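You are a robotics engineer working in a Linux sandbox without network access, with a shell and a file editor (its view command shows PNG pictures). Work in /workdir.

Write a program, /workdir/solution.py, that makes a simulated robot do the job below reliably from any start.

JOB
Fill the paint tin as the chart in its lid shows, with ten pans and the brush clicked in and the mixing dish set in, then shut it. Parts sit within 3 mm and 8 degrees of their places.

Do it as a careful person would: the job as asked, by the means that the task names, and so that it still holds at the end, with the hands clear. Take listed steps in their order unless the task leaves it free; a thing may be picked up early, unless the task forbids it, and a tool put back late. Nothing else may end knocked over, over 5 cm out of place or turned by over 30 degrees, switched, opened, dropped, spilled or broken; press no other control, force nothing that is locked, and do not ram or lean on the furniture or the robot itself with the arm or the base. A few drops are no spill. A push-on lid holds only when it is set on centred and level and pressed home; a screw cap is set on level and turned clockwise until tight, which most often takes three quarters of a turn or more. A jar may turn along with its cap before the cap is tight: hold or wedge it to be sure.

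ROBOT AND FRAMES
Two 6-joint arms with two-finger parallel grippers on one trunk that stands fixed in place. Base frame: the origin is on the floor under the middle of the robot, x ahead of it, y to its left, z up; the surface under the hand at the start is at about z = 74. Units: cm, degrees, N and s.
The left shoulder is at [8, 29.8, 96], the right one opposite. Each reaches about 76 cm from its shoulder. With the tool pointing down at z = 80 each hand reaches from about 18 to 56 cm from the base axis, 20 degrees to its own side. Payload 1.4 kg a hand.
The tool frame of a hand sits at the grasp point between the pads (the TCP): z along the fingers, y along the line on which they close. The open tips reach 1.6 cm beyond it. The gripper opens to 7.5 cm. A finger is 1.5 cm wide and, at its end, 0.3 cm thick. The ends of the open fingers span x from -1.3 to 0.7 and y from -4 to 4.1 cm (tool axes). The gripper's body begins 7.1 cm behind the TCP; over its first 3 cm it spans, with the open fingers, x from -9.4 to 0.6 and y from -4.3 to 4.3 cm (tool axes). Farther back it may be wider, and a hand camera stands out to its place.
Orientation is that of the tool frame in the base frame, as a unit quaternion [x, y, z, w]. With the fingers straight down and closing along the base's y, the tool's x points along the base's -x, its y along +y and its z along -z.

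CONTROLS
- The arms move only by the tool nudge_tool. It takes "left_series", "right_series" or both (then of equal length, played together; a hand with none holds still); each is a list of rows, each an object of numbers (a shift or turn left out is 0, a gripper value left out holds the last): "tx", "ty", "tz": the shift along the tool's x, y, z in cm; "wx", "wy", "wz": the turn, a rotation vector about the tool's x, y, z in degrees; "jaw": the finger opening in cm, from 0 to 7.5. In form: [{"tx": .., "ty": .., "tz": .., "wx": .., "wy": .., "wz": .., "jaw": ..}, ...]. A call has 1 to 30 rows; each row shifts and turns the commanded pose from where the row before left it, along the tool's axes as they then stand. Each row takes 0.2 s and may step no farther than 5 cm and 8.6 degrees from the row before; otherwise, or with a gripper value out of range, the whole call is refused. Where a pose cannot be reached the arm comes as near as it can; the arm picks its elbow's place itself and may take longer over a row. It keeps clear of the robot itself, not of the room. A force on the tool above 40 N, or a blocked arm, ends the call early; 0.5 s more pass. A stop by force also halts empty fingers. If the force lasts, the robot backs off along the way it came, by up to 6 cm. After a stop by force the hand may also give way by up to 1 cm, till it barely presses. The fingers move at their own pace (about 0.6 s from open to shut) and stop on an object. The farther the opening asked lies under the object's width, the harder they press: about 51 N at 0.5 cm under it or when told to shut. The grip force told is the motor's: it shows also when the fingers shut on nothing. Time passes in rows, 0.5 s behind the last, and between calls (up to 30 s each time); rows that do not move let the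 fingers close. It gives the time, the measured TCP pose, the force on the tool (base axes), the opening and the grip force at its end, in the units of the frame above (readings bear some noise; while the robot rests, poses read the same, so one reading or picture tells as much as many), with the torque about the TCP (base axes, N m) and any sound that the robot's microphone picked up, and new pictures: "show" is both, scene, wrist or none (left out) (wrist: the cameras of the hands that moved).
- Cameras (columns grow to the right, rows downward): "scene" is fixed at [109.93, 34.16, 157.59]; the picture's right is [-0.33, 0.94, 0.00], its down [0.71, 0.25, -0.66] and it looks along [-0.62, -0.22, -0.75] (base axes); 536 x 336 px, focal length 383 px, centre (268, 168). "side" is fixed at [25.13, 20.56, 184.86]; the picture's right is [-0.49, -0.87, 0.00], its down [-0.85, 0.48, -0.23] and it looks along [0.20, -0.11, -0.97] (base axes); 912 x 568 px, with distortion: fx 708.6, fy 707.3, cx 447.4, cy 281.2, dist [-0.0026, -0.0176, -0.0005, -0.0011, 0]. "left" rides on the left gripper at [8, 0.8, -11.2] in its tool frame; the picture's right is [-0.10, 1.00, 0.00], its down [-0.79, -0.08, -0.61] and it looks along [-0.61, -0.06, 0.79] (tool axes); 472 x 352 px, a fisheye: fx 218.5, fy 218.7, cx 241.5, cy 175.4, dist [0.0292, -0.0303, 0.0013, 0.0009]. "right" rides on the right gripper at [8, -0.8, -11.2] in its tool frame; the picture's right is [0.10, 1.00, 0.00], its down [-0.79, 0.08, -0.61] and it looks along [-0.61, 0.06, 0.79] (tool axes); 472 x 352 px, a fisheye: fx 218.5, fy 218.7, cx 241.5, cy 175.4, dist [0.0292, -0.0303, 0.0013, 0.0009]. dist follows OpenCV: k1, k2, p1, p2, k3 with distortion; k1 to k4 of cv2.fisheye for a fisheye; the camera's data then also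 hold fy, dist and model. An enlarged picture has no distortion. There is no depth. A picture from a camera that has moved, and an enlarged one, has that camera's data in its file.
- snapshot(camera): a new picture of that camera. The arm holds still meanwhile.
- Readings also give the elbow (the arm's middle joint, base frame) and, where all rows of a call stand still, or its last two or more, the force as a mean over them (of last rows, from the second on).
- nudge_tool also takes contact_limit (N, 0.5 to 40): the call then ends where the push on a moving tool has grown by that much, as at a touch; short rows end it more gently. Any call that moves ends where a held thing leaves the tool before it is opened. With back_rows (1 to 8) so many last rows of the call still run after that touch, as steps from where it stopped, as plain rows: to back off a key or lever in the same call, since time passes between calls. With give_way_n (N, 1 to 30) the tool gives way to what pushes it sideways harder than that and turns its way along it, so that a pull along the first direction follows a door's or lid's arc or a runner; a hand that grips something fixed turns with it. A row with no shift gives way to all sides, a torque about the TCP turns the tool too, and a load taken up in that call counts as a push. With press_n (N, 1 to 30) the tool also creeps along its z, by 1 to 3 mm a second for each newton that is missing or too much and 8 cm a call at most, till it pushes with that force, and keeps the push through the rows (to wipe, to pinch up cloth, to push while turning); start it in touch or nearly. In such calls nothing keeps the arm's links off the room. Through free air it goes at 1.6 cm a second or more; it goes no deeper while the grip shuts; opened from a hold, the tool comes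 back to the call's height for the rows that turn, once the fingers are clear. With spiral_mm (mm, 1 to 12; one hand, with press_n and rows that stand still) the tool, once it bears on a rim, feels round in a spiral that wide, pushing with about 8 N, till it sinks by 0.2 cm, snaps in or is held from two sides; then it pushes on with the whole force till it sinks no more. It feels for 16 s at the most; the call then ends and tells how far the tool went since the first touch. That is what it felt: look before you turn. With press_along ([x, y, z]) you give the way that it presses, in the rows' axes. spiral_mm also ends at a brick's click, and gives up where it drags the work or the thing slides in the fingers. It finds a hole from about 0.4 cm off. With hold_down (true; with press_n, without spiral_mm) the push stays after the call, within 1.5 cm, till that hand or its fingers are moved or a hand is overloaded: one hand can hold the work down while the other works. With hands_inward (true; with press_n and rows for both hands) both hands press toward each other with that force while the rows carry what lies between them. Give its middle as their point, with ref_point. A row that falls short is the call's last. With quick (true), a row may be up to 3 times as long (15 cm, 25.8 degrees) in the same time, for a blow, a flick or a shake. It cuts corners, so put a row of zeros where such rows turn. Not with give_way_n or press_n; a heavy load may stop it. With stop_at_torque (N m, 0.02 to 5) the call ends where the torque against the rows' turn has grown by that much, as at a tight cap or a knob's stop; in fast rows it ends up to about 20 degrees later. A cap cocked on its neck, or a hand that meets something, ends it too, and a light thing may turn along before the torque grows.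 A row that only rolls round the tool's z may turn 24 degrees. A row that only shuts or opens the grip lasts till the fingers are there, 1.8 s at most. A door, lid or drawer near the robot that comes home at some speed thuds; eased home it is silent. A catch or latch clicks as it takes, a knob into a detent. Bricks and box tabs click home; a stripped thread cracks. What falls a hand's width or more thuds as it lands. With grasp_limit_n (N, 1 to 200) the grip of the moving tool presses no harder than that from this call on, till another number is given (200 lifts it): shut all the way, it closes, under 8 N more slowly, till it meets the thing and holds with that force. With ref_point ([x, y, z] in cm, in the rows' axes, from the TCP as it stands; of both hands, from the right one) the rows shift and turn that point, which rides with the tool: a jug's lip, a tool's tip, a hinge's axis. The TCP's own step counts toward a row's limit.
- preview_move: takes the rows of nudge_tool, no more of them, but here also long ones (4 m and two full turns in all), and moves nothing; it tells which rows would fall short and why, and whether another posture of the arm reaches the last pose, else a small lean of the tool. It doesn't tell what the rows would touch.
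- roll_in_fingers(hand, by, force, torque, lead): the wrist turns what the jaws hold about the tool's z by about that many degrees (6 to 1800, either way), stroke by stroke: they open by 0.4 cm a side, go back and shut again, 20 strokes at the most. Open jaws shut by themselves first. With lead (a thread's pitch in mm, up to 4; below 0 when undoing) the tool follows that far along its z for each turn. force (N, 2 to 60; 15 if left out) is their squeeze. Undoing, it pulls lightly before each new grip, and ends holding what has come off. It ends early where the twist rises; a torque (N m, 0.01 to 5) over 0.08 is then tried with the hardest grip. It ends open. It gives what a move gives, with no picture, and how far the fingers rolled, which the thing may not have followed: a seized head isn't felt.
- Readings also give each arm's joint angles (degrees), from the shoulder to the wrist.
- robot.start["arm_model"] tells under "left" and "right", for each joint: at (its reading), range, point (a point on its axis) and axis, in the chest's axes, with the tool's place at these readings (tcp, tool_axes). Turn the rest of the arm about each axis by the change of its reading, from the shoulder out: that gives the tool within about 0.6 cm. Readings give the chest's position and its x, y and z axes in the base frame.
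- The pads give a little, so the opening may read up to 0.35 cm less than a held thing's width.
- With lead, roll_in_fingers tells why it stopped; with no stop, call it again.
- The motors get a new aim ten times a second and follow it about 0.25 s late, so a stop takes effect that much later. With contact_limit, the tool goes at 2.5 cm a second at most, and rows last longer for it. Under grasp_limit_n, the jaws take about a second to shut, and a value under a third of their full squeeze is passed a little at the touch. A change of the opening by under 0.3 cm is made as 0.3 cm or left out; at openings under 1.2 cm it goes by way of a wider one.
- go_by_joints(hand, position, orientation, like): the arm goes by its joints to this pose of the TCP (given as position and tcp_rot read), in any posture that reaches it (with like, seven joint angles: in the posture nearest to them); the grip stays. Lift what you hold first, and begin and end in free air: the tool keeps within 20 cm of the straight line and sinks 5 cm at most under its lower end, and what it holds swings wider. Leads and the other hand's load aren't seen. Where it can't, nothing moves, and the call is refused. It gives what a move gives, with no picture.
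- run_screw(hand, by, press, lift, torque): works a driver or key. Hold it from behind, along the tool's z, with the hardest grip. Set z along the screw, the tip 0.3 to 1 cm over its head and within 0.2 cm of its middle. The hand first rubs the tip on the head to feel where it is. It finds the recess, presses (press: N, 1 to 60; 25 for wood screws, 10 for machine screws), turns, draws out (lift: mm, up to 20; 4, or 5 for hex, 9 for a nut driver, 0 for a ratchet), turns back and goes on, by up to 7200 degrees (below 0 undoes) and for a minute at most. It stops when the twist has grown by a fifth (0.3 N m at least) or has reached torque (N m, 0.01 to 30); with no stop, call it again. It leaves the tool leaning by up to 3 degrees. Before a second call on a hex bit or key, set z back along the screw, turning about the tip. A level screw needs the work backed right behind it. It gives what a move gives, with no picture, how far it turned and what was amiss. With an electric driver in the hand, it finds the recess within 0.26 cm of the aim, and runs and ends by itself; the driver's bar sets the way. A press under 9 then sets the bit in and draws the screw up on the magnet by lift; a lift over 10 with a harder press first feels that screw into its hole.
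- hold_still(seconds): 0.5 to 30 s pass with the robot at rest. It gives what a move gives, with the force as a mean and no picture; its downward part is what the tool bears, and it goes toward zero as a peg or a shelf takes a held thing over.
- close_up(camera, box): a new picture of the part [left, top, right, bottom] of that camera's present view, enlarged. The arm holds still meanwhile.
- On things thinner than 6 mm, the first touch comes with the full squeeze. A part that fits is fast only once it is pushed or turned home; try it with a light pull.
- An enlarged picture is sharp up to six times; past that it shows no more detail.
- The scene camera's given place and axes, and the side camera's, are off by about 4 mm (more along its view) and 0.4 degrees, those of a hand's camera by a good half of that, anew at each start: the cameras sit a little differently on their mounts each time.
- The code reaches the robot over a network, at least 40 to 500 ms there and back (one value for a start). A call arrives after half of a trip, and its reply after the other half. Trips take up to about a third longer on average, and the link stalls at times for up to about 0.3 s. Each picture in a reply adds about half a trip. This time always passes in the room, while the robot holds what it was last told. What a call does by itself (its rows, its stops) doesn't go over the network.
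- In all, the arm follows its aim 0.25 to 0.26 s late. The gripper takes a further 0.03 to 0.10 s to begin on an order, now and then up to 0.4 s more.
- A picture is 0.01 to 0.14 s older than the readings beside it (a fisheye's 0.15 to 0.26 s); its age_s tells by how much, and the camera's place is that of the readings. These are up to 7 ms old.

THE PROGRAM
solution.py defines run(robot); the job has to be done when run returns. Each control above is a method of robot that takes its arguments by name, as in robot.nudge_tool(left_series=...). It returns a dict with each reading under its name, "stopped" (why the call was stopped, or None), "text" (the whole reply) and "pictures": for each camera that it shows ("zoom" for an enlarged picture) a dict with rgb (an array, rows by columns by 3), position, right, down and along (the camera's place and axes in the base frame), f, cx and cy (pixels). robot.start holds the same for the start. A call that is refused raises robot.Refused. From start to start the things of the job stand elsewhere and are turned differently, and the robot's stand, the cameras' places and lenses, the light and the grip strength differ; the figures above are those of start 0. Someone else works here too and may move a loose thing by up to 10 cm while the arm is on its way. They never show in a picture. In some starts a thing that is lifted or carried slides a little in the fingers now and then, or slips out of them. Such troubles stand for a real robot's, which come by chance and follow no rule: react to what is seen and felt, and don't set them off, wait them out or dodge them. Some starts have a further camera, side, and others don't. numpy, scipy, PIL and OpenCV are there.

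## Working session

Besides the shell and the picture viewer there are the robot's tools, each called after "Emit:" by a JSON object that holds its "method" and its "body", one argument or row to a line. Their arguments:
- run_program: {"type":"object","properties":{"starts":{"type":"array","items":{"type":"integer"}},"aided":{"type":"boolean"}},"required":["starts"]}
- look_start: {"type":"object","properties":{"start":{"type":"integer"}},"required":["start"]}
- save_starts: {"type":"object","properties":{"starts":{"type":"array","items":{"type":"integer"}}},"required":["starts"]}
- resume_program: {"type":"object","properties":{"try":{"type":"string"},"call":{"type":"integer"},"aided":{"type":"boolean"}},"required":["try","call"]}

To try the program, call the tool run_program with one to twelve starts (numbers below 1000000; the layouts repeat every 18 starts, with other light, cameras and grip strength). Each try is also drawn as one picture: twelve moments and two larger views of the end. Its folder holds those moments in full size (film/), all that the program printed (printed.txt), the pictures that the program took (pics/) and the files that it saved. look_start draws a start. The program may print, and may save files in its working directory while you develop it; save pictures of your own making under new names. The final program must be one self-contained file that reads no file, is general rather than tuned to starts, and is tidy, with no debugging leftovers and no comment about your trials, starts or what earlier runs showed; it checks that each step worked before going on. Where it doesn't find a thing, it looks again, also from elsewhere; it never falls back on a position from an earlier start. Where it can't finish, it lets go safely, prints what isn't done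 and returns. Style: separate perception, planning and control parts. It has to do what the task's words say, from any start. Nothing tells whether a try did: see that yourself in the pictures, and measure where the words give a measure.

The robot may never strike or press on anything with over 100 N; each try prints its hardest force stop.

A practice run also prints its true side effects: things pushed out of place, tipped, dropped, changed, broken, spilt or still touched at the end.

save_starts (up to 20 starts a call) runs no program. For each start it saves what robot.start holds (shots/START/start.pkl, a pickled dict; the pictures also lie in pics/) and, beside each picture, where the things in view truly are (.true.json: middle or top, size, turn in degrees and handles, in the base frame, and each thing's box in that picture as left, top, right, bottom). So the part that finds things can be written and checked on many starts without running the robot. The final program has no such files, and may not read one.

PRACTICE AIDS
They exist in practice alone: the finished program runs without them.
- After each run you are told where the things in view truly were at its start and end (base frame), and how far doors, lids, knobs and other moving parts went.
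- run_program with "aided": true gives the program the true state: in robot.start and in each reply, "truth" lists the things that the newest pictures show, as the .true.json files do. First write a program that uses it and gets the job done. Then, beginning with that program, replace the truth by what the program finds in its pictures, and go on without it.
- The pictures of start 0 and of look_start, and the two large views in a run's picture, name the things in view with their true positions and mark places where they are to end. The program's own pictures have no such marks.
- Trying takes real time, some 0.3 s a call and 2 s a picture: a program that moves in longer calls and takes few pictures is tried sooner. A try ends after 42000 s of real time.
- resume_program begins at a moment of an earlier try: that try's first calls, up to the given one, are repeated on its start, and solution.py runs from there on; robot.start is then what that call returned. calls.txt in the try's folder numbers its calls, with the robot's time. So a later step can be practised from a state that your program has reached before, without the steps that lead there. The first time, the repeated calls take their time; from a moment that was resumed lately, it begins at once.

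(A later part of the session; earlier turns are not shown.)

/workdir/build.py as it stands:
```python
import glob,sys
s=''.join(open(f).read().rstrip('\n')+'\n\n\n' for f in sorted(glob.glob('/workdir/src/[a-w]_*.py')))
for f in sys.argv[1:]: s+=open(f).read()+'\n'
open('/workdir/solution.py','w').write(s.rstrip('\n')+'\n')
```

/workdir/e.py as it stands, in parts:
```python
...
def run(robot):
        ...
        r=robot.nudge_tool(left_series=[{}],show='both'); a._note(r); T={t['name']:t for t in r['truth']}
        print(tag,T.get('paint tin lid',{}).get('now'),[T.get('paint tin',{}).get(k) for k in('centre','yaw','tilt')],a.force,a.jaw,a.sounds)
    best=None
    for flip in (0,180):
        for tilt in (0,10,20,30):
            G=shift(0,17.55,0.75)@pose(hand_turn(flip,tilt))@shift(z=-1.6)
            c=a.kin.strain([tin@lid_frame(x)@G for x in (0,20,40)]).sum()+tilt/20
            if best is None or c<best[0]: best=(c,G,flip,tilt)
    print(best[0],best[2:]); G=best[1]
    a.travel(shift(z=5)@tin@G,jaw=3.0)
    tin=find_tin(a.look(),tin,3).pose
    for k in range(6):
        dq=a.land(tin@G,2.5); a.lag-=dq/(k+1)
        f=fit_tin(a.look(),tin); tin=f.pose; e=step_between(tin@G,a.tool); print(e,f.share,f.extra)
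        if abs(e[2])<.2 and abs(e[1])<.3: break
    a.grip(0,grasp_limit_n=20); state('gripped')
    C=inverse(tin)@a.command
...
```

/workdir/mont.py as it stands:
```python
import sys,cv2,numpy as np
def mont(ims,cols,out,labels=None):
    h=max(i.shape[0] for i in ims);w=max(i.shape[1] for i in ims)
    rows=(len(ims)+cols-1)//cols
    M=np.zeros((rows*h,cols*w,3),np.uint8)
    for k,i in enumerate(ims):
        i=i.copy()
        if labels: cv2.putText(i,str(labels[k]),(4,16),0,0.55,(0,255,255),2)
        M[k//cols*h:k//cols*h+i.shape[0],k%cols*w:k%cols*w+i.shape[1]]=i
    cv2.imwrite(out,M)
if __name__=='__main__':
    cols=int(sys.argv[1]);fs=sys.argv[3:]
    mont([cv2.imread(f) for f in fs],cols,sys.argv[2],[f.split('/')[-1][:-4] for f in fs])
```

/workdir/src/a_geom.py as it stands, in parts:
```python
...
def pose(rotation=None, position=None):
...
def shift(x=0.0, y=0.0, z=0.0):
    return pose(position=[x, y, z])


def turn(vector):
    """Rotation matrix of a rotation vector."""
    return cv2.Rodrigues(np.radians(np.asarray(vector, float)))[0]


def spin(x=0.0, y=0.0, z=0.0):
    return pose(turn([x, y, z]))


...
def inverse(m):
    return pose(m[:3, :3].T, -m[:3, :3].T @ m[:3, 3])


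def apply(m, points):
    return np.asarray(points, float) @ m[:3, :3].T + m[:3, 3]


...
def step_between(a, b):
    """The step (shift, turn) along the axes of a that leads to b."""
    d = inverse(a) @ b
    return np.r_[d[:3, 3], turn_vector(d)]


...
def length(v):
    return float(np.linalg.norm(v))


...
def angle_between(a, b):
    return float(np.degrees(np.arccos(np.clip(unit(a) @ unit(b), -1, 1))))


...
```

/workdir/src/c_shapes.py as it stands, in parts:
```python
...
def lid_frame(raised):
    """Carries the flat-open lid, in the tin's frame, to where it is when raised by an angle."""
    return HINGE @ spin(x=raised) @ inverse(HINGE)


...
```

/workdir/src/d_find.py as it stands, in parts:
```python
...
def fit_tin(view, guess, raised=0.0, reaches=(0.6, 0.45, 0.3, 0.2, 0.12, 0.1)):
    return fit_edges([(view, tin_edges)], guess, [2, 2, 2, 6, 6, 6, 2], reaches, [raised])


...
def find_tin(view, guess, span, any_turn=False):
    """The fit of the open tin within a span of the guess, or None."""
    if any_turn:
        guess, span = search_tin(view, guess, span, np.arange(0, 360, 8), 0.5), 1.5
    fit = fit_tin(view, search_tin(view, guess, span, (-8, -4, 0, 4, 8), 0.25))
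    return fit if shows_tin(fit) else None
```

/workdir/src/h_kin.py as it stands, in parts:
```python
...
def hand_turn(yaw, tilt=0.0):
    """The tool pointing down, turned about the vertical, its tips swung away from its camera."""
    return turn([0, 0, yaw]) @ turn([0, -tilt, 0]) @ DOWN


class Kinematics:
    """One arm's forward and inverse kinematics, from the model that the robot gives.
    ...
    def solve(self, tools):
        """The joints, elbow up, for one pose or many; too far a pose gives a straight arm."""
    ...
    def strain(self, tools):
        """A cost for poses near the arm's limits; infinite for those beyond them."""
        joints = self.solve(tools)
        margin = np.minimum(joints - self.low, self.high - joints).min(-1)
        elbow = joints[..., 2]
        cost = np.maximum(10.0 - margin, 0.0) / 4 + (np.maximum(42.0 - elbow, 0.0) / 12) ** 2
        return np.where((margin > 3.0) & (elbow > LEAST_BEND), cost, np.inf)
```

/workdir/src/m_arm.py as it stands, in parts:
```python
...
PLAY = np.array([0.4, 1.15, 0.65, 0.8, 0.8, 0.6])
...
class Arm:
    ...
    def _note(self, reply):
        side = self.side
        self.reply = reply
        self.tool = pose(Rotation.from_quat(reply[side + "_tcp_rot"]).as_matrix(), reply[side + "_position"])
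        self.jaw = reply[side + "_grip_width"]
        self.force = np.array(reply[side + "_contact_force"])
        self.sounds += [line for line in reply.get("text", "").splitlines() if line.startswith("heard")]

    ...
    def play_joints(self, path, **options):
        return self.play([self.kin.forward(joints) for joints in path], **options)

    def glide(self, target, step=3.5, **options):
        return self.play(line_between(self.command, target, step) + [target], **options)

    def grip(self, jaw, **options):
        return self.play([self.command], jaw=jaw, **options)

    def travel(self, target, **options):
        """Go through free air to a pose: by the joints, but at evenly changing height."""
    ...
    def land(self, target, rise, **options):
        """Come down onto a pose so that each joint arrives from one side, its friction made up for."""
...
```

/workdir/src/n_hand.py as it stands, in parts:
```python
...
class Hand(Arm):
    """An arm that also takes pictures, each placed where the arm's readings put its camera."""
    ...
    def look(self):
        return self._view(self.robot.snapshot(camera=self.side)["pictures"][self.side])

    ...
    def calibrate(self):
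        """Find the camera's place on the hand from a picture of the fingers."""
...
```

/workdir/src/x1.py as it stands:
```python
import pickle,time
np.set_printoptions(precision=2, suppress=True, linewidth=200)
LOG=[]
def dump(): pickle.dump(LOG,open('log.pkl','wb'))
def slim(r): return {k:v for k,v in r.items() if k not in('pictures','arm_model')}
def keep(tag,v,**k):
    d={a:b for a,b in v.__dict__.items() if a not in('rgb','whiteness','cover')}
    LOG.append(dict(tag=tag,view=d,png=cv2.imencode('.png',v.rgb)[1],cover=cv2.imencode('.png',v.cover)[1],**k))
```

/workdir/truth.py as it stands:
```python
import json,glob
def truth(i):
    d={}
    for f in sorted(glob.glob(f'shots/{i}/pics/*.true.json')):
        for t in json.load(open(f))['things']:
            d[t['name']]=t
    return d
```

```bash
cd /workdir; cut -c1-900 runs/014_start9/printed.txt | head -4
sed -i "/preview_move/d" e.py; python3 build.py src/x1.py e.py
```

```text
finger 0.8484848484848485 56 [ 0.01 -0.17  0.08 -0.   -0.    0.  ] [  7.95   0.76 -11.15] [  7.94   0.93 -11.23]
{'stopped': None, 'text': "left hand would fall short: row 1, 2, 3 (row 1: the arm would meet the robot's body; short by 24.4 cm and 0.0 degrees; no clear posture reaches the last pose from here)", 'left hand would fall short': "row 1, 2, 3 (row 1: the arm would meet the robot's body; short by 24.4 cm and 0.0 degrees; no clear posture reaches the last pose from here)", 'truth': [{'name': 'paint tin', 'centre': [52.9, 8.9, 75.4], 'size': [17.8, 11.8, 1.3], 'yaw': 91.0, 'tilt': 0, 'foot_top_z': [74.8, 76.1]}, {'name': 'mixing dish', 'centre': [39.7, 35.2, 75.3], 'size': [3.0, 8.4, 1.1], 'yaw': 6.0, 'tilt': 0, 'foot_top_z': [74.8, 75.9]}, {'name': 'yellow paint pan', 'centre': [64.1, 15.9, 75.3], 'size': [1.9, 3.0, 1.0], 'yaw':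 -16.0, 'tilt': 0, 'foot_top_z': [74.8, 75.8]}, {'name': 'orange paint pan', 'centre': [60.0, -9.3, 75.3], 'size': [1.9, 3.0, 1.0], 'yaw': 17.0, 'tilt': 0, 'foot_top_
{'stopped': None, 'text': 'every row is in reach', 'every row is in reach': '', 'truth': [{'name': 'paint tin', 'centre': [52.9, 8.9, 75.4], 'size': [17.8, 11.8, 1.3], 'yaw': 91.0, 'tilt': 0, 'foot_top_z': [74.8, 76.1]}, {'name': 'mixing dish', 'centre': [39.7, 35.2, 75.3], 'size': [3.0, 8.4, 1.1], 'yaw': 6.0, 'tilt': 0, 'foot_top_z': [74.8, 75.9]}, {'name': 'yellow paint pan', 'centre': [64.1, 15.9, 75.3], 'size': [1.9, 3.0, 1.0], 'yaw': -16.0, 'tilt': 0, 'foot_top_z': [74.8, 75.8]}, {'name': 'orange paint pan', 'centre': [60.0, -9.3, 75.3], 'size': [1.9, 3.0, 1.0], 'yaw': 17.0, 'tilt': 0, 'foot_top_z': [74.8, 75.8]}, {'name': 'red paint pan', 'centre': [51.3, 40.2, 75.3], 'size': [1.9, 3.0, 1.0], 'yaw': -154.0, 'tilt': 0, 'foot_top_z': [74.8, 75.8]}, {'name': 'pink paint pan', 'centre': [42.1, -5.8, 75.3], 'size': [1.9, 3.0, 1.0], 'yaw': 121.0, 'tilt': 0, 'foot_top_z': [74.8, 75.8]}, {
inf (0, 0)
```

Emit:
{"method": "run_program", "body": {
  "starts": [17],
  "aided": true
}}

```text
start 17: the program crashed; ended at 9 s after 6 calls; force stops 0; side effects: none; picture: runs/015_start17/film.png
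truly, at the start (base frame, cm): paint tin middle [48.5, 12.0, 75.4], turned -90.0 degrees; mixing dish middle [64.7, 25.2, 75.3], turned -72.0 degrees; yellow paint pan middle [52.9, 40.5, 75.3], turned -74.0 degrees; orange paint pan middle [53.7, -17.4, 75.3], turned -137.0 degrees; red paint pan middle [40.0, 41.4, 75.0], turned 123.0 degrees; pink paint pan middle [41.4, -2.0, 75.3], turned -162.0 degrees; purple paint pan middle [52.3, 47.3, 75.3], turned 102.0 degrees; blue paint pan middle [46.5, -6.8, 75.3], turned 139.0 degrees; teal paint pan middle [61.0, -7.0, 75.3], turned -91.0 degrees; green paint pan middle [48.6, 40.3, 75.3], turned -6.0 degrees; brown paint pan middle [65.9, -2.0, 75.3], turned 123.0 degrees; black paint pan middle [48.6, 33.7, 75.3], turned 9.0 degrees; pocket brush middle [64.2, 45.2, 75.8], turned -90.0 degrees; white paint pan middle [48.6, -19.8, 75.3], turned -91.0 degrees; grey paint pan middle [56.1, 33.3, 75.3], turned -80.0 degrees; grey work mat middle [56.0, 10.0, 74.4], turned -90.0 degrees
truly, at the end (base frame, cm): paint tin middle [48.5, 12.0, 75.4], turned -90.0 degrees; mixing dish middle [64.7, 25.2, 75.3], turned -72.0 degrees; yellow paint pan middle [52.9, 40.5, 75.3], turned -74.0 degrees; orange paint pan middle [53.7, -17.4, 75.3], turned -137.0 degrees; red paint pan middle [40.0, 41.4, 75.0], turned 123.0 degrees; pink paint pan middle [41.4, -2.0, 75.3], turned -162.0 degrees; purple paint pan middle [52.3, 47.3, 75.3], turned 102.0 degrees; blue paint pan middle [46.5, -6.8, 75.3], turned 139.0 degrees; teal paint pan middle [61.0, -7.0, 75.3], turned -91.0 degrees; green paint pan middle [48.6, 40.3, 75.3], turned -6.0 degrees; brown paint pan middle [65.9, -2.0, 75.3], turned 123.0 degrees;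 black paint pan middle [48.6, 33.7, 75.3], turned 9.0 degrees; pocket brush middle [64.2, 45.2, 75.8], turned -90.0 degrees; paint tin lid middle [60.3, 12.0, 75.4], turned to 180.0 degrees (shut 0.0, open 180.0); grey work mat middle [56.0, 10.0, 74.4], turned -90.0 degrees; grey paint pan middle [56.1, 33.3, 75.3], turned -80.0 degrees
truly, parts that move: paint tin lid turns from 0 (shut) to 180 (open) degrees: 180 at the start, 180 to 180 on the way, 180 at the end
finger 0.803030303030303 53 [ 0.36 -0.03 -0.16  0.    0.   -0.  ] [  7.95   0.82 -11.15] [  7.59   0.85 -10.99]
inf (0, 0)
Traceback (most recent call last):
  File "solution.py", line 1106, in run
    a.travel(shift(z=5)@tin@G,jaw=3.0)
    ~~~~~~~~^^^^^^^^^^^^^^^^^^^^^^^^^^
  File "solution.py", line 1006, in travel
    self.resync()
    ~~~~~~~~~~~^^
  File "solution.py", line 1011, in resync
    self._note(self.robot.go_by_joints(
               ~~~~~~~~~~~~~~~~~~~~~~~^
Refused: it found no way there; nothing moved
```

```bash
cd /workdir; cat > t16.py <<'E'
from dev import *
st=pickle.load(open('shots/3/start.pkl','rb'))
K={h:Kinematics(st,h) for h in('left','right')}
for s in range(18):
    t=truth(s)['paint tin']; tin=pose(turn([0,0,t['yaw']]),np.array(t['centre'])-[0,0,.6]); out=f'{s:2d} {t["yaw"]:5.0f} '
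    for h,k in K.items():
      for nm,Fs in(('far',[shift(x,17.55,.75) for x in(-6,0,6)]),('side',[shift(x,y,.75)@spin(z=90) for x in(-8.75,8.75) for y in(12,16)])):
        best=(-1,)
        for F in Fs:
          for flip in (0,180):
            for tilt in (0,10,-10,20,-20,30,-30,38):
                G=F@pose(hand_turn(flip,tilt))@shift(z=-1.6); A=np.arange(0,181,5)
                c=k.strain([tin@lid_frame(x)@G for x in A]); n=np.argmax(~np.isfinite(np.r_[c,np.inf]))
                if n*5-5>best[0]: best=(int(n*5-5),tilt)
        out+=f' {h[0]}{nm}{best}'.ljust(18)
    print(out)
E
python3 t16.py
```

```text
 0    58  lfar(45, -30)     lside(65, 38)     rfar(95, 38)      rside(70, -30)   
 1    45  lfar(65, 20)      lside(90, 38)     rfar(-1,)         rside(55, 38)    
 2     2  lfar(75, 38)      lside(75, 38)     rfar(-1,)         rside(65, 20)    
 3  -133  lfar(80, 10)      lside(75, 0)      rfar(95, 38)      rside(55, 30)    
 4  -170  lfar(85, 38)      lside(85, 0)      rfar(55, 38)      rside(40, 38)    
 5  -171  lfar(85, 20)      lside(90, -10)    rfar(60, 38)      rside(60, 38)    
 6    14  lfar(70, 38)      lside(80, 38)     rfar(-1,)         rside(60, 30)    
 7    87  lfar(50, 38)      lside(65, 38)     rfar(55, 38)      rside(60, 38)    
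 8    94  lfar(50, 38)      lside(65, 38)     rfar(45, 38)      rside(50, 38)    
 9    91  lfar(40, 38)      lside(55, 38)     rfar(40, 38)      rside(45, 38)    
10    91  lfar(50, 38)      lside(70, 38)     rfar(55, 38)      rside(50, 38)    
11    -5  lfar(60, 38)      lside(65, 38)     rfar(85, 0)       rside(90, -10)   
12    94  lfar(55, 38)      lside(65, 38)     rfar(50, 38)      rside(55, 38)    
13    93  lfar(50, 38)      lside(60, 38)     rfar(45, 38)      rside(50, 38)    
14   112  lfar(60, 38)      lside(65, 38)     rfar(30, -30)     rside(40, 38)    
15   -90  lfar(-1,)         lside(65, 20)     rfar(-1,)         rside(55, 38)    
16   -90  lfar(-1,)         lside(60, 30)     rfar(-1,)         rside(60, 30)    
17   -90  lfar(-1,)         lside(60, 20)     rfar(-1,)         rside(55, 38)    
```

```bash
cd /workdir; sed -i "s/print(best\[0\],best\[2:\]); G=best\[1\]/print(best[0],best[2:]); G=best[1]; assert np.isfinite(best[0])/" e.py; python3 build.py src/x1.py e.py; python3 - <<'E'
from dev import *
k=Kinematics(pickle.load(open('shots/3/start.pkl','rb')),'left')
for s in (2,3,4,5,6):
  t=truth(s)['paint tin']; tin=pose(turn([0,0,t['yaw']]),np.array(t['centre'])-[0,0,.6])
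  print(s,[round(float(k.strain([tin@lid_frame(x)@shift(0,17.55,0.75)@pose(hand_turn(flip,tilt))@shift(z=-1.6) for x in (0,20,40)]).sum()),1) for flip in(0,180) for tilt in(0,10,20,30)])
E
```

```text
2 [inf, 0.0, 0.0, 0.0, inf, inf, inf, inf]
3 [0.0, 3.0, inf, inf, inf, 1.7, 0.0, 0.0]
4 [inf, inf, inf, inf, inf, inf, inf, inf]
5 [inf, inf, inf, inf, inf, 0.0, 0.0, 0.0]
6 [0.0, 0.0, 0.0, 0.0, inf, inf, inf, inf]
```

Emit:
{"method": "run_program", "body": {
  "starts": [2],
  "aided": true
}}

```text
start 2: the program ran to its end; ended at 38 s after 25 calls; force stops 0; side effects: none; picture: runs/016_start2/film.png
truly, at the start (base frame, cm): paint tin middle [44.2, 6.5, 75.4], turned 2.0 degrees; mixing dish middle [56.0, 47.8, 75.3], turned -77.0 degrees; yellow paint pan middle [54.5, 38.7, 75.3], turned 72.0 degrees; orange paint pan middle [60.4, -17.0, 75.3], turned -104.0 degrees; red paint pan middle [62.7, 24.0, 75.3], turned 17.0 degrees; pink paint pan middle [35.4, -10.7, 74.5], turned 15.0 degrees; purple paint pan middle [39.6, 38.0, 74.9], turned -145.0 degrees; blue paint pan middle [46.2, -30.2, 75.3], turned 160.0 degrees; teal paint pan middle [57.3, -9.6, 75.3], turned -15.0 degrees; green paint pan middle [68.7, 11.0, 75.3], turned -16.0 degrees; brown paint pan middle [53.5, -34.0, 75.3], turned 166.0 degrees; black paint pan middle [47.3, 42.9, 75.3], turned -113.0 degrees; pocket brush middle [64.2, 40.2, 75.8], turned -90.0 degrees; paint tin lid middle [43.8, 18.3, 75.4], turned to 180.0 degrees (shut 0.0, open 180.0); white paint pan middle [48.6, -24.8, 75.3], turned -91.0 degrees; grey paint pan middle [56.1, 28.3, 75.3], turned -80.0 degrees
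truly, at the end (base frame, cm): paint tin middle [44.0, 6.7, 75.4], turned 3.0 degrees; mixing dish middle [56.0, 47.8, 75.3], turned -77.0 degrees; yellow paint pan middle [54.5, 38.7, 75.3], turned 72.0 degrees; orange paint pan middle [60.4, -17.0, 75.3], turned -104.0 degrees; red paint pan middle [62.7, 24.0, 75.3], turned 17.0 degrees; pink paint pan middle [35.4, -10.7, 74.5], turned 15.0 degrees; purple paint pan middle [39.6, 38.0, 74.9], turned -145.0 degrees; blue paint pan middle [46.2, -30.2, 75.3], turned 160.0 degrees; teal paint pan middle [57.3, -9.6, 75.3], turned -15.0 degrees; green paint pan middle [68.7, 11.0, 75.3], turned -16.0 degrees; brown paint pan middle [53.5, -34.0, 75.3], turned 166.0 degrees; black paint pan middle [47.3, 42.9, 75.3], turned -113.0 degrees; pocket brush middle [64.2, 40.2, 75.8], turned -90.0 degrees; paint tin lid middle [43.5, 18.5, 75.4], turned to 180.0 degrees (shut 0.0, open 180.0); grey paint pan middle [56.1, 28.3, 75.3], turned -80.0 degrees; grey work mat middle [56.0, 5.0, 74.4], turned -90.0 degrees
truly, parts that move: paint tin lid turns from 0 (shut) to 180 (open) degrees: 180 at the start, 140.2 to 180 on the way, 180 at the end
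finger 0.8307692307692308 54 [-0.09 -0.28 -0.24 -0.   -0.    0.  ] [  7.92   0.78 -11.16] [  8.01   1.07 -10.92]
0.5 (0, 10)
[ 0.2   0.03 -0.15 -0.62 -0.04  0.06] 0.996969696969697 [-0.02]
gripped 180.0 [[44.2, 6.4, 75.5], 2.0, 1] [ 0.6 -0.6  2.3] 0.26 []
10 173.4 [[44.1, 6.4, 75.4], 2.0, 0] [ 0.6  0.1 -3.3] 0.26 []
20 160.0 [[44.1, 6.5, 75.4], 2.0, 0] [-3.   1.6 -1.4] 0.26 []
30 149.4 [[44.1, 6.6, 75.4], 2.0, 0] [-5.2  2.9 -1. ] 0.26 []
40 140.2 [[44.0, 6.7, 75.4], 3.0, 0] [-4.5  4.  -1.2] 0.26 []
open 180.0 [[44.0, 6.7, 75.4], 3.0, 0] [-4.6  2.6 -0.2] 2.95 []
away 180.0 [[44.0, 6.7, 75.4], 3.0, 0] [-5.9  3.8 -0.4] 2.95 []
later 180.0 [[44.0, 6.7, 75.4], 3.0, 0] [-4.4  3.5 -0.3] 2.95 []
```

```bash
cd /workdir
cat > e.py <<'E'
def run(robot):
    a=Hand(robot,'left')
    tr={t['name']:t for t in robot.start['truth']}
    t=tr['paint tin']; tin=pose(turn([0,0,t['yaw']]),np.array(t['centre'])-[0,0,.6])
    a.travel(pose(hand_turn(0,10),[30,30,90]),jaw=3.4); a.calibrate()
    def state(tag,show='wrist'):
        r=robot.nudge_tool(left_series=[{}],show=show); a._note(r); T={t['name']:t for t in r['truth']}
        print(tag,180-T.get('paint tin lid',{}).get('now',999),[T.get('paint tin',{}).get(k) for k in('centre','yaw','tilt')],a.jaw,r['left_gripper_force'],a.sounds)
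    def pinch(G,force):
        nonlocal tin
        a.travel(shift(z=6)@tin@G,jaw=3.0)
        tin=find_tin(a.look(),tin,3).pose
        for k in range(8):
            dq=a.land(tin@G,2.5); a.lag-=dq/(k+1)
            f=fit_tin(a.look(),tin); tin=f.pose; e=apply(inverse(tin),(a.tool@shift(z=1.6))[:3,3])-(G@shift(z=1.6))[:3,3]
            if abs(e[2])<.15 and length(e)<.4: break
        print(e,f.share)
        a.grip(0,grasp_limit_n=force); state('gripped')
    Gs=lambda al,rho:lid_frame(al)@shift(-8.75,12.5,.95)@spin(z=SP)@pose(hand_turn(0,rho))@shift(z=-1.35)
    SP=-90
    plan=[(al,r) for al,r in zip((0,15,30,45,60,70,80,90,100,110,120),(20,30,40,50,60,65,70,70,70,70,70))]
    print(a.kin.solve([tin@Gs(*p) for p in plan]))
    if not DRY:
      pinch(Gs(*plan[0]),3)
      for p in plan[1:7]:
        a.glide(tin@Gs(*p),step=.7); state(p,'both')
      a.grip(2); state('open'); robot.hold_still(seconds=3); state('later')
DRY=0
E
python3 build.py src/x1.py e.py; python3 - <<'E'
from dev import *
k=Kinematics(pickle.load(open('shots/3/start.pkl','rb')),'left')
plan=[(al,r) for al,r in zip((0,15,30,45,60,70,80,90,100,110,120),(20,30,40,50,60,65,70,70,70,70,70))]
for s in (0,2,6,7,10):
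  t=truth(s)['paint tin']; tin=pose(turn([0,0,t['yaw']]),np.array(t['centre'])-[0,0,.6])
  for x in(-8.75,8.75):
    Gs=lambda al,rho:lid_frame(al)@shift(x,12.5,.95)@spin(z=-90)@pose(hand_turn(0,rho))@shift(z=-1.35)
    print(s,x,k.strain([tin@Gs(*p) for p in plan]).round(1))
print(Gs(0,20),Gs(90,70))
E
```

```text
0 -8.75 [0.  0.  0.  0.  0.  0.  0.  0.4 inf inf inf]
0 8.75 [ 0.  0.  0.  0.  0.  0.  0. inf inf inf inf]
2 -8.75 [ 0.  0.  0.  0.  0.  0.  0.  0.  0. inf inf]
2 8.75 [0.  0.  0.  0.  0.  0.8 inf inf inf inf inf]
6 -8.75 [ 0.  0.  0.  0.  0.  0.  0.  0.  0. inf inf]
6 8.75 [0.  0.  0.  0.  0.  0.  0.  1.3 inf inf inf]
7 -8.75 [ 0.  0.  0.  0.  0.  0.  1. inf inf inf inf]
7 8.75 [0.  0.  0.  0.  0.  0.  0.  0.8 inf inf inf]
10 -8.75 [ 0.  0.  0.  0.  0.  0.  0. inf inf inf inf]
10 8.75 [ 0.  0.  0.  0.  0.  0.  0.  0. inf inf inf]
[[-0.     1.     0.     8.75 ]
 [ 0.94   0.    -0.342 12.962]
 [-0.342  0.    -0.94   2.219]
 [ 0.     0.     0.     1.   ]] [[-0.     1.     0.     8.75 ]
 [ 0.94   0.     0.342  5.788]
 [ 0.342  0.    -0.94   9.169]
 [ 0.     0.     0.     1.   ]]
```

Emit:
{"method": "run_program", "body": {
  "starts": [2],
  "aided": true
}}

```text
start 2: the program ran to its end; ended at 63 s after 41 calls; force stops 0; side effects: none; picture: runs/017_start2/film.png
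truly, at the start (base frame, cm): paint tin middle [44.2, 6.5, 75.4], turned 2.0 degrees; mixing dish middle [56.0, 47.8, 75.3], turned -77.0 degrees; yellow paint pan middle [54.5, 38.7, 75.3], turned 72.0 degrees; orange paint pan middle [60.4, -17.0, 75.3], turned -104.0 degrees; red paint pan middle [62.7, 24.0, 75.3], turned 17.0 degrees; pink paint pan middle [35.4, -10.7, 74.5], turned 15.0 degrees; purple paint pan middle [39.6, 38.0, 74.9], turned -145.0 degrees; blue paint pan middle [46.2, -30.2, 75.3], turned 160.0 degrees; teal paint pan middle [57.3, -9.6, 75.3], turned -15.0 degrees; green paint pan middle [68.7, 11.0, 75.3], turned -16.0 degrees; brown paint pan middle [53.5, -34.0, 75.3], turned 166.0 degrees; black paint pan middle [47.3, 42.9, 75.3], turned -113.0 degrees; pocket brush middle [64.2, 40.2, 75.8], turned -90.0 degrees; paint tin lid middle [43.8, 18.3, 75.4], turned to 180.0 degrees (shut 0.0, open 180.0); white paint pan middle [48.6, -24.8, 75.3], turned -91.0 degrees; grey paint pan middle [56.1, 28.3, 75.3], turned -80.0 degrees
truly, at the end (base frame, cm): paint tin middle [43.2, 6.6, 75.4], turned -1.0 degrees; mixing dish middle [56.0, 47.8, 75.3], turned -77.0 degrees; yellow paint pan middle [54.5, 38.7, 75.3], turned 72.0 degrees; orange paint pan middle [60.4, -17.0, 75.3], turned -104.0 degrees; red paint pan middle [62.7, 24.0, 75.3], turned 17.0 degrees; pink paint pan middle [35.4, -10.7, 74.5], turned 15.0 degrees; purple paint pan middle [39.5, 38.0, 74.9], turned -146.0 degrees; blue paint pan middle [46.2, -30.2, 75.3], turned 160.0 degrees; teal paint pan middle [57.3, -9.6, 75.3], turned -15.0 degrees; green paint pan middle [68.7, 11.0, 75.3], turned -16.0 degrees; brown paint pan middle [53.5, -34.0, 75.3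], turned 166.0 degrees; black paint pan middle [47.3, 42.9, 75.3], turned -113.0 degrees; pocket brush middle [64.2, 40.2, 75.8], turned -90.0 degrees; paint tin lid middle [43.5, 18.4, 75.4], turned to 180.0 degrees (shut 0.0, open 180.0); grey work mat middle [56.0, 5.0, 74.4], turned -90.0 degrees; grey paint pan middle [56.1, 28.3, 75.3], turned -80.0 degrees
truly, parts that move: paint tin lid turns from 0 (shut) to 180 (open) degrees: 180 at the start, 179.7 to 180 on the way, 180 at the end
finger 0.8307692307692308 54 [-0.09 -0.28 -0.24 -0.   -0.    0.  ] [  7.92   0.78 -11.16] [  8.01   1.07 -10.92]
[[ 17.83  23.58 127.97  21.42  71.23 -69.02]
 [ 20.87  21.78 124.85  27.44  76.2  -66.44]
 [ 24.49  21.29 120.77  33.45  81.06 -63.19]
 [ 28.48  22.29 115.72  39.45  85.69 -59.45]
 [ 32.6   24.82 109.74  45.44  90.   -55.43]
 [ 35.94  28.35 104.1   50.63  93.94 -51.98]
 [ 39.04  32.67  97.87  56.06  97.53 -48.55]
 [ 43.27  41.61  86.64  66.24 103.93 -42.98]
 [ 46.68  52.12  73.43  77.89 109.28 -37.3 ]
 [ 49.37  64.63  56.97  91.64 113.67 -31.49]
 [ 51.42  82.5   30.12 111.11 117.18 -25.52]]
[-0.08 -0.14  0.19] 0.9901960784313726
gripped 0.0 [[43.7, 6.3, 76.0], -2.0, 8] 1.24 2.9 []
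(15, 30) 0.0 [[43.3, 6.7, 75.5], -2.0, 2] 0.29 6.7 []
(30, 40) 0.0 [[43.2, 6.6, 75.4], -1.0, 0] 0.0 45.5 []
(45, 50) 0.0 [[43.2, 6.6, 75.4], -1.0, 0] 0.0 45.2 []
(60, 60) 0.0 [[43.2, 6.6, 75.4], -1.0, 0] 0.0 44.8 []
(70, 65) 0.0 [[43.2, 6.6, 75.4], -1.0, 0] 0.0 45.2 []
(80, 70) 0.0 [[43.2, 6.6, 75.4], -1.0, 0] 0.0 45.0 []
open 0.0 [[43.2, 6.6, 75.4], -1.0, 0] 1.99 0.1 []
later 0.0 [[43.2, 6.6, 75.4], -1.0, 0] 1.99 0.0 []
```

```bash
cd /workdir; ls runs/017_start2/pics | grep png | tr '\n' ' '; sed -n 1,30p runs/017_start2/calls.txt | cut -c1-150; cd runs/017_start2/pics; python3 /workdir/mont.py 3 /workdir/v/m.png $(ls *left.png | sed -n 3,8p)
```

```text
000_left.png 000_right.png 000_scene.png 000_side.png 003_left.png 004_zoom.png 008_left.png 010_left.png 013_left.png 015_left.png 018_left.png 020_left.png 023_left.png 025_left.png 028_left.png 031_left.png 033_left.png 033_scene.png 035_left.png 035_scene.png 037_left.png 037_scene.png 039_left.png 039_scene.png 041_left.png 041_scene.png 043_left.png 043_scene.png 045_left.png 048_left.png 1 2.0 s nudge_tool
2 3.0 s go_by_joints
3 4.5 s nudge_tool
4 4.8 s close_up
5 10.0 s nudge_tool
6 10.9 s go_by_joints
7 11.1 s snapshot
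8 13.7 s nudge_tool
9 13.9 s snapshot
10 16.5 s nudge_tool
11 16.7 s snapshot
12 19.6 s nudge_tool
13 19.8 s snapshot
14 22.4 s nudge_tool
15 22.6 s snapshot
16 25.4 s nudge_tool
17 25.6 s snapshot
18 28.2 s nudge_tool
19 28.4 s snapshot
20 31.1 s nudge_tool
21 31.3 s snapshot
22 33.9 s nudge_tool
23 34.1 s snapshot
24 39.9 s nudge_tool
25 40.8 s nudge_tool
26 42.6 s nudge_tool
27 43.5 s nudge_tool
28 45.2 s nudge_tool
29 46.1 s nudge_tool
30 48.0 s nudge_tool
```

View /workdir/v/m.png

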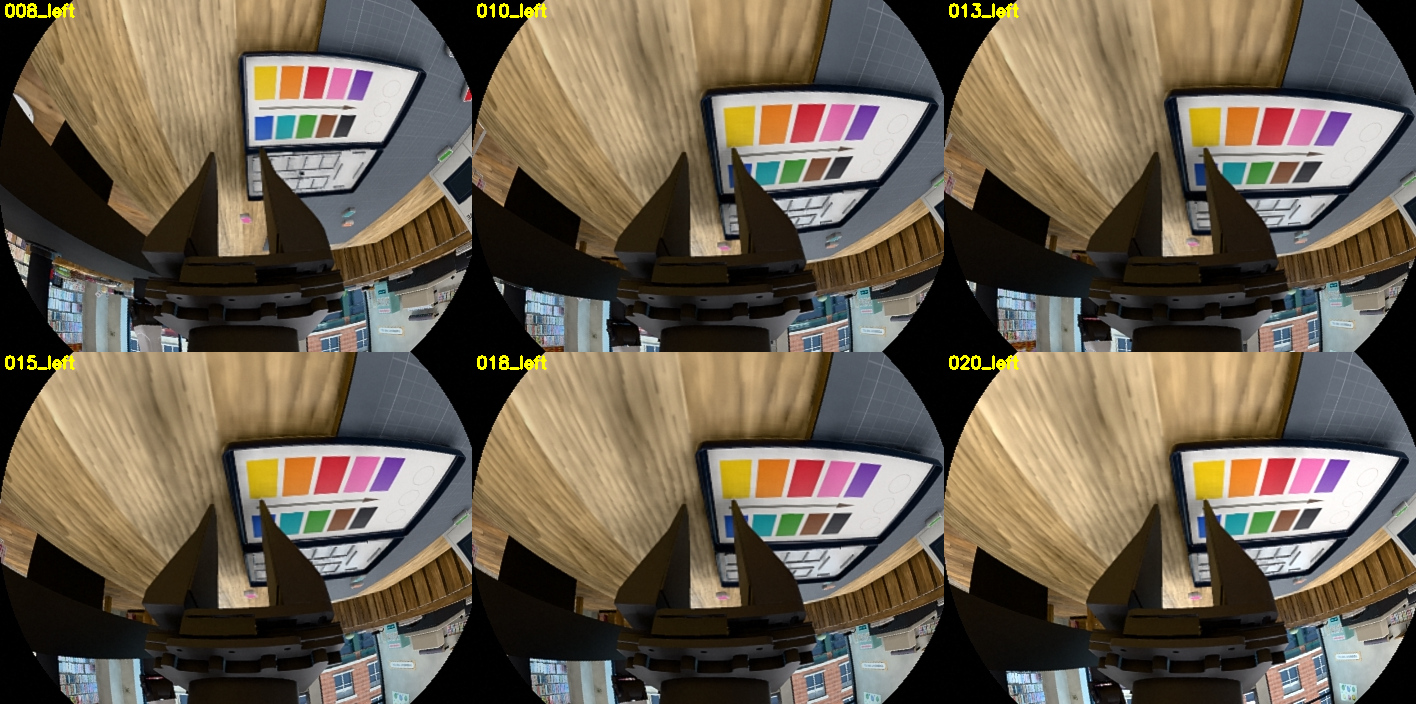

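```bash
cd /workdir; cat > e.py <<'E'
def run(robot):
    a=Hand(robot,'left')
    tr={t['name']:t for t in robot.start['truth']}
    t=tr['paint tin']; tin=pose(turn([0,0,t['yaw']]),np.array(t['centre'])-[0,0,.6])
    a.travel(pose(hand_turn(0,10),[30,30,90]),jaw=3.4); a.calibrate()
    def state(tag,show='wrist'):
        r=robot.nudge_tool(left_series=[{}],show=show); a._note(r); T={t['name']:t for t in r['truth']}
        print(tag,round(180-T.get('paint tin lid',{}).get('now',999),1),[T.get('paint tin',{}).get(k) for k in('centre','yaw','tilt')],a.jaw,r['left_gripper_force'],a.sounds)
    def pinch(G,force):
        nonlocal tin
        a.travel(shift(z=6)@tin@G,jaw=2.4)
        f=find_tin(a.look(),tin,3); tin=f.pose@lid_frame(f.extra[0]); aim=shift(z=.3)@tin@G
        for k in range(10):
            dq=a.land(aim,2.5); a.lag-=dq/(k+1)
            f=fit_tin(a.look(),tin); lid=f.pose@lid_frame(f.extra[0]); e=step_between(lid@G,a.tool); e[:3]=(lid@G)[:3,:3]@e[:3]
            print(e,f.share,f.extra,angle_between(lid[:3,2],tin[:3,2]))
            if abs(e[2])<.12 and length(e[:2])<.4: tin=lid; break
            if k==0: tin=lid; aim=shift(z=.05)@tin@G
        a.grip(0,grasp_limit_n=force); state('gripped')
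    Gs=lambda al,rho:lid_frame(al)@shift(-8.75,12.5,.9)@spin(z=-90)@pose(hand_turn(0,rho))@shift(-.3,0,-1.35)
    plan=[(al,r) for al,r in zip((0,15,30,45,60,70,80,90,100,110,120),(20,30,40,50,60,65,70,70,70,70,70))]
    pinch(Gs(*plan[0]),6)
    for p in plan[1:7]:
        a.glide(tin@Gs(*p),step=.7); state(p,'both')
    a.glide(shift(-7,0,0)@a.command,step=.7); state('dragged')
    a.grip(2); state('open'); robot.hold_still(seconds=3); state('later')
E
python3 build.py src/x1.py e.py
```

```text
(no output)
```

Emit:
{"method": "run_program", "body": {
  "starts": [2],
  "aided": true
}}

```text
start 2: the program ran to its end; ended at 47 s after 31 calls; force stops 0; side effects: none; picture: runs/018_start2/film.png
truly, at the start (base frame, cm): paint tin middle [44.2, 6.5, 75.4], turned 2.0 degrees; mixing dish middle [56.0, 47.8, 75.3], turned -77.0 degrees; yellow paint pan middle [54.5, 38.7, 75.3], turned 72.0 degrees; orange paint pan middle [60.4, -17.0, 75.3], turned -104.0 degrees; red paint pan middle [62.7, 24.0, 75.3], turned 17.0 degrees; pink paint pan middle [35.4, -10.7, 74.5], turned 15.0 degrees; purple paint pan middle [39.6, 38.0, 74.9], turned -145.0 degrees; blue paint pan middle [46.2, -30.2, 75.3], turned 160.0 degrees; teal paint pan middle [57.3, -9.6, 75.3], turned -15.0 degrees; green paint pan middle [68.7, 11.0, 75.3], turned -16.0 degrees; brown paint pan middle [53.5, -34.0, 75.3], turned 166.0 degrees; black paint pan middle [47.3, 42.9, 75.3], turned -113.0 degrees; pocket brush middle [64.2, 40.2, 75.8], turned -90.0 degrees; paint tin lid middle [43.8, 18.3, 75.4], turned to 180.0 degrees (shut 0.0, open 180.0); white paint pan middle [48.6, -24.8, 75.3], turned -91.0 degrees; grey paint pan middle [56.1, 28.3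, 75.3], turned -80.0 degrees
truly, at the end (base frame, cm): paint tin middle [43.0, 7.0, 75.4], turned 12.0 degrees; mixing dish middle [56.0, 47.8, 75.3], turned -77.0 degrees; yellow paint pan middle [54.5, 38.7, 75.3], turned 72.0 degrees; orange paint pan middle [60.4, -17.0, 75.3], turned -104.0 degrees; red paint pan middle [62.7, 24.0, 75.3], turned 17.0 degrees; pink paint pan middle [35.4, -10.7, 74.5], turned 15.0 degrees; purple paint pan middle [39.6, 38.0, 74.9], turned -145.0 degrees; blue paint pan middle [46.2, -30.2, 75.3], turned 160.0 degrees; teal paint pan middle [57.3, -9.6, 75.3], turned -15.0 degrees; green paint pan middle [68.7, 11.0, 75.3], turned -16.0 degrees; brown paint pan middle [53.5, -34.0, 75.3], turned 166.0 degrees; black paint pan middle [47.3, 42.9, 75.3], turned -113.0 degrees; pocket brush middle [64.2, 40.2, 75.8], turned -90.0 degrees; paint tin lid middle [40.5, 18.5, 75.4], turned to 180.0 degrees (shut 0.0, open 180.0); grey work mat middle [56.0, 5.0, 74.4], turned -90.0 degrees; grey paint pan middle [56.1, 28.3, 75.3], turned -80.0 degrees
truly, parts that move: paint tin lid turns from 0 (shut) to 180 (open) degrees: 180 at the start, 108.1 to 180 on the way, 180 at the end
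finger 0.8307692307692308 54 [-0.09 -0.28 -0.24 -0.   -0.    0.  ] [  7.92   0.78 -11.16] [  8.01   1.07 -10.92]
[-0.34  0.09  0.15  0.45  0.24  0.07] 0.9872611464968153 [0.18] 0.08593068440458097
[ 0.2  -0.03  0.12 -0.36  0.79  0.02] 0.9903225806451613 [0.19] 0.8258879493167632
gripped 0.0 [[44.3, 6.5, 75.7], 2.0, 2] 0.27 8.7 []
(15, 30) 4.4 [[44.1, 6.6, 75.4], 2.0, 0] 0.27 9.2 []
(30, 40) 17.6 [[44.1, 6.6, 75.4], 2.0, 0] 0.26 8.1 []
(45, 50) 34.1 [[44.1, 6.6, 75.4], 2.0, 0] 0.26 8.4 []
(60, 60) 52.5 [[44.1, 6.6, 75.4], 2.0, 0] 0.26 8.4 []
(70, 65) 61.8 [[44.1, 6.6, 75.4], 2.0, 0] 0.26 8.0 []
(80, 70) 71.9 [[44.1, 6.6, 75.4], 2.0, 0] 0.26 8.1 []
dragged 0.0 [[43.0, 7.0, 75.4], 12.0, 0] 0.0 45.1 []
open 0.0 [[43.0, 7.0, 75.4], 12.0, 0] 1.99 0.1 []
later 0.0 [[43.0, 7.0, 75.4], 12.0, 0] 1.99 0.0 []
```

```bash
cd /workdir
cat > t18.py <<'E'
from dev import *
st=pickle.load(open('shots/3/start.pkl','rb'))
K={h:Kinematics(st,h) for h in('left','right')}
HP=np.array([[x,y,-7.1] for x in(-9.4,.6) for y in(-4.3,4.3)]+[[10,y,z] for y in(-3,3) for z in(-10,-14)]+[[13,0,-16.6]])
A=np.arange(0,151,5); R=np.arange(-30,76,5)
LF=np.array([lid_frame(a) for a in A]); RF=np.array([pose(hand_turn(0,r))@shift(-.3,0,-1.35) for r in R])
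def reach(k,tin,F):
    L=LF[:,None]@F@RF[None]
    pts=np.einsum('abij,nj->abni',L[...,:3,:3],HP)+L[...,None,:3,3]
    ok=(pts[...,2].min(-1)>1.8)&np.isfinite(k.strain(tin@L)); Q=k.solve(tin@L)
    live=ok[0]&(R<=35)
    if not live.any(): return -1
    near=abs(R[:,None]-R[None])<=10
    for i in range(1,len(A)):
        step=near&(abs(Q[i][:,None]-Q[i-1][None]).max(-1)<20)
        live=ok[i]&(step&live[None]).any(1)
        if not live.any(): return A[i-1]
    return A[-1]
for s in range(18):
    t=truth(s)['paint tin']; tin=pose(turn([0,0,t['yaw']]),np.array(t['centre'])-[0,0,.6]); out=f'{s:2d} {t["yaw"]:5.0f} '
    for h,k in K.items():
        out+=f' | {h[0]} side '+' '.join(f'{reach(k,tin,shift(x,y,.9)@spin(z=-90)):3d}' for x in(-8.75,8.75) for y in(9.5,12))
        out+=' far '+' '.join(f'{reach(k,tin,shift(x,17.55,.9)@spin(z=f)):3d}' for x,f in((0,0),(5,0),(0,180),(-5,180)))
    print(out)
E
python3 t18.py
```

```text
 0    58  | l side 100  95  95  90 far  40  45  40  40 | r side 105 100  -1  -1 far 105 110  -1  -1
 1    45  | l side 125 130 125 120 far  80  80  -1  -1 | r side 125  -1  -1  -1 far  -1  -1  -1  -1
 2     2  | l side 110 110  80  80 far  90  90  -1  -1 | r side  -1  -1  -1  -1 far  -1  -1  -1  -1
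 3  -133  | l side  -1  -1  -1  -1 far  85  85  90  90 | r side  -1  -1  90  85 far  -1  -1 110  -1
 4  -170  | l side  -1  -1  -1  -1 far  -1  -1  90  -1 | r side  -1  -1  70  70 far  -1  -1 105 105
 5  -171  | l side  -1  -1  -1  -1 far  -1  85  90  90 | r side  50  55  90  90 far  -1  -1 100 105
 6    14  | l side 115 110  95  95 far  85  85  -1  -1 | r side  -1  -1  -1  -1 far  -1  -1  -1  -1
 7    87  | l side  85  85  95  95 far  50  45  65  70 | r side  90  85  50  50 far 100 100  -1  -1
 8    94  | l side  80  80  95  95 far  -1  45  70  75 | r side  80  80  45  50 far  95 100  -1  -1
 9    91  | l side  70  70  85  85 far  40  40  60  70 | r side  70  70  -1  35 far  95 100  -1  -1
10    91  | l side  95  90 105 100 far  50  50  55  70 | r side  80  80  -1  -1 far 100 105  -1  -1
11    -5  | l side  95  95  65  65 far  90 100  -1  -1 | r side  -1  -1  -1  -1 far  90  90  -1  85
12    94  | l side  90  85 100 100 far  -1  50  75  75 | r side  85  80  50  50 far 100 100  -1  -1
13    93  | l side  80  80  95  90 far  -1  45  70  75 | r side  80  80  45  45 far  95 100  -1  -1
14   112  | l side  65  65  95  95 far  -1  -1  90 100 | r side  70  70  55  55 far  35  50  25  25
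15   -90  | l side  -1  -1  -1  -1 far  -1  -1  -1  -1 | r side  -1  -1  -1  -1 far  -1  -1  -1  -1
16   -90  | l side  -1  -1  -1  -1 far  -1  -1  -1  -1 | r side  -1  -1  -1  -1 far  -1  -1  -1  -1
17   -90  | l side  -1  -1  -1  -1 far  -1  -1  -1  -1 | r side  -1  -1  -1  -1 far  -1  -1  -1  -1
```

```bash
cd /workdir; cat > t18.py <<'E'
from dev import *
st=pickle.load(open('shots/3/start.pkl','rb'))
K={h:Kinematics(st,h) for h in('left','right')}
HP=np.array([[x,y,-7.1] for x in(-9.4,.6) for y in(-4.3,4.3)]+[[10,y,z] for y in(-3,3) for z in(-10,-14)]+[[13,0,-16.6]])
A=np.arange(0,151,5); R=np.arange(-45,81,5)
LF=np.array([lid_frame(a) for a in A]); RF=np.array([pose(hand_turn(0,r))@shift(-.3,0,-1.35) for r in R])
def reach(k,tin,F,rmax,rmin):
    L=LF[:,None]@F@RF[None]
    pts=np.einsum('abij,nj->abni',L[...,:3,:3],HP)+L[...,None,:3,3]
    ok=(pts[...,2].min(-1)>1.8)&np.isfinite(k.strain(tin@L))&(R<=rmax)&(R>=rmin); Q=k.solve(tin@L)
    live=ok[0]&(abs(R)<=35)
    if not live.any(): return -1
    near=abs(R[:,None]-R[None])<=10
    for i in range(1,len(A)):
        step=near&(abs(Q[i][:,None]-Q[i-1][None]).max(-1)<20)
        live=ok[i]&(step&live[None]).any(1)
        if not live.any(): return A[i-1]
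    return A[-1]
def cands():
    for x in(-8.75,8.75):
        for y,a,b in((10,80,45),(12,78,42),(15,65,30)):
            yield f's{x:+.0f},{y}',shift(x,y,.9)@spin(z=-90),a,-35
            yield f'S{x:+.0f},{y}',shift(x,y,.9)@spin(z=90),40,-b
    for x,f in((0,0),(3,0),(0,180),(-3,180)): yield f'f{x},{f}',shift(x,17.55,.9)@spin(z=f),78,-40
def best(tin): return sorted([(int(reach(k,tin,*c[1:])),h[0]+c[0]) for h,k in K.items() for c in cands()])[::-1]
if __name__=='__main__':
  for s in range(18):
    t=truth(s)['paint tin']; tin=pose(turn([0,0,t['yaw']]),np.array(t['centre'])-[0,0,.6])
    b=best(tin); out=f'{s:2d} {t["yaw"]:5.0f} {b[:3]}'
    if b[0][0]<120:
        out+=str(max((best(shift(4.5*np.cos(a),4.5*np.sin(a))@tin@spin(z=z))[0],z,round(a,1)) for z in(-25,25) for a in(2.4,3.14,3.9)))
    print(out)
E
python3 t18.py
```

```text
 0    58 [(110, 'rf3,0'), (105, 'rs-9,10'), (105, 'rf0,0')]((130, 'rs-9,12'), -25, 3.9)
 1    45 [(130, 'rs-9,10'), (130, 'ls-9,12'), (130, 'ls-9,10')]
 2     2 [(115, 'ls-9,10'), (110, 'ls-9,12'), (105, 'rS-9,15')]((130, 'rs-9,12'), 25, 3.9)
 3  -133 [(110, 'rf0,180'), (110, 'rf-3,180'), (105, 'lS-9,15')]((130, 'rs+9,15'), 25, 3.9)
 4  -170 [(105, 'rf0,180'), (105, 'rf-3,180'), (105, 'lS+9,15')]((130, 'ls+9,15'), -25, 3.9)
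 5  -171 [(105, 'lS-9,15'), (105, 'lS-9,12'), (105, 'lS-9,10')]((130, 'ls-9,15'), -25, 3.9)
 6    14 [(120, 'ls-9,10'), (110, 'ls-9,12'), (105, 'rS-9,15')]
 7    87 [(100, 'rf3,0'), (100, 'rf0,0'), (100, 'ls+9,10')]((125, 'rs-9,10'), -25, 3.1)
 8    94 [(100, 'rf3,0'), (100, 'ls+9,10'), (95, 'rf0,0')]((120, 'ls+9,10'), 25, 3.9)
 9    91 [(100, 'rf3,0'), (95, 'rf0,0'), (90, 'ls+9,10')]((110, 'ls+9,10'), 25, 3.1)
10    91 [(105, 'rf3,0'), (105, 'ls+9,10'), (100, 'rf0,0')]((125, 'ls+9,10'), 25, 3.9)
11    -5 [(105, 'rS-9,15'), (105, 'rS-9,12'), (105, 'rS-9,10')]((130, 'rs-9,15'), 25, 3.9)
12    94 [(105, 'ls+9,10'), (100, 'rf3,0'), (100, 'rf0,0')]((130, 'ls+9,10'), 25, 3.1)
13    93 [(100, 'rf3,0'), (100, 'ls+9,10'), (95, 'rf0,0')]((120, 'ls+9,10'), 25, 3.9)
14   112 [(100, 'ls+9,10'), (95, 'ls+9,12'), (95, 'lf-3,180')]((130, 'ls+9,10'), 25, 3.9)
15   -90 [(105, 'rS+9,12'), (105, 'rS+9,10'), (105, 'lS-9,15')]((130, 'rs+9,12'), -25, 2.4)
16   -90 [(105, 'rS+9,15'), (105, 'rS+9,12'), (105, 'rS+9,10')]((130, 'rs-9,10'), -25, 3.9)
17   -90 [(105, 'rS+9,10'), (105, 'lS-9,15'), (105, 'lS-9,12')]((130, 'rs+9,15'), -25, 2.4)
```

```bash
cd /workdir; python3 - <<'E'
s=open('src/m_arm.py').read()
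s+='''
    def follow(self, poses, **options):
        """Go along a smooth path, each joint aimed ahead by as much as friction holds it back."""
        path = self.kin.solve([self.tool] + list(poses))
        ahead = PLAY * np.tanh(np.gradient(path, axis=0) / 0.15)
        return self.play_joints((path + ahead + self.lag)[1:], **options)
'''
open('src/m_arm.py','w').write(s)
s=open('e.py').read()
a=s.index("    Gs=lambda")
s=s[:a]+'''    Gs=lambda al,rho:lid_frame(al)@shift(-8.75,11,.9)@spin(z=-90)@pose(hand_turn(0,rho))@shift(-.3,0,-1.35)
    for last in (84,92,98,104):
        rho=lambda al:np.interp(al,(0,last-10,last),(25,last-32,last-30))
        pinch(Gs(0,25),6)
        a.follow([tin@Gs(al,rho(al)) for al in np.linspace(0,last,30)[1:]]); state(last,'both')
        a.grip(1.6); state('open'); robot.hold_still(seconds=2); state('later','both')
        if a.reply['truth'] and [t for t in a.reply['truth'] if t['name']=='paint tin lid'][0]['now']<170: break
'''
open('e.py','w').write(s)
E
python3 build.py src/x1.py e.py
```

```text
(no output)
```

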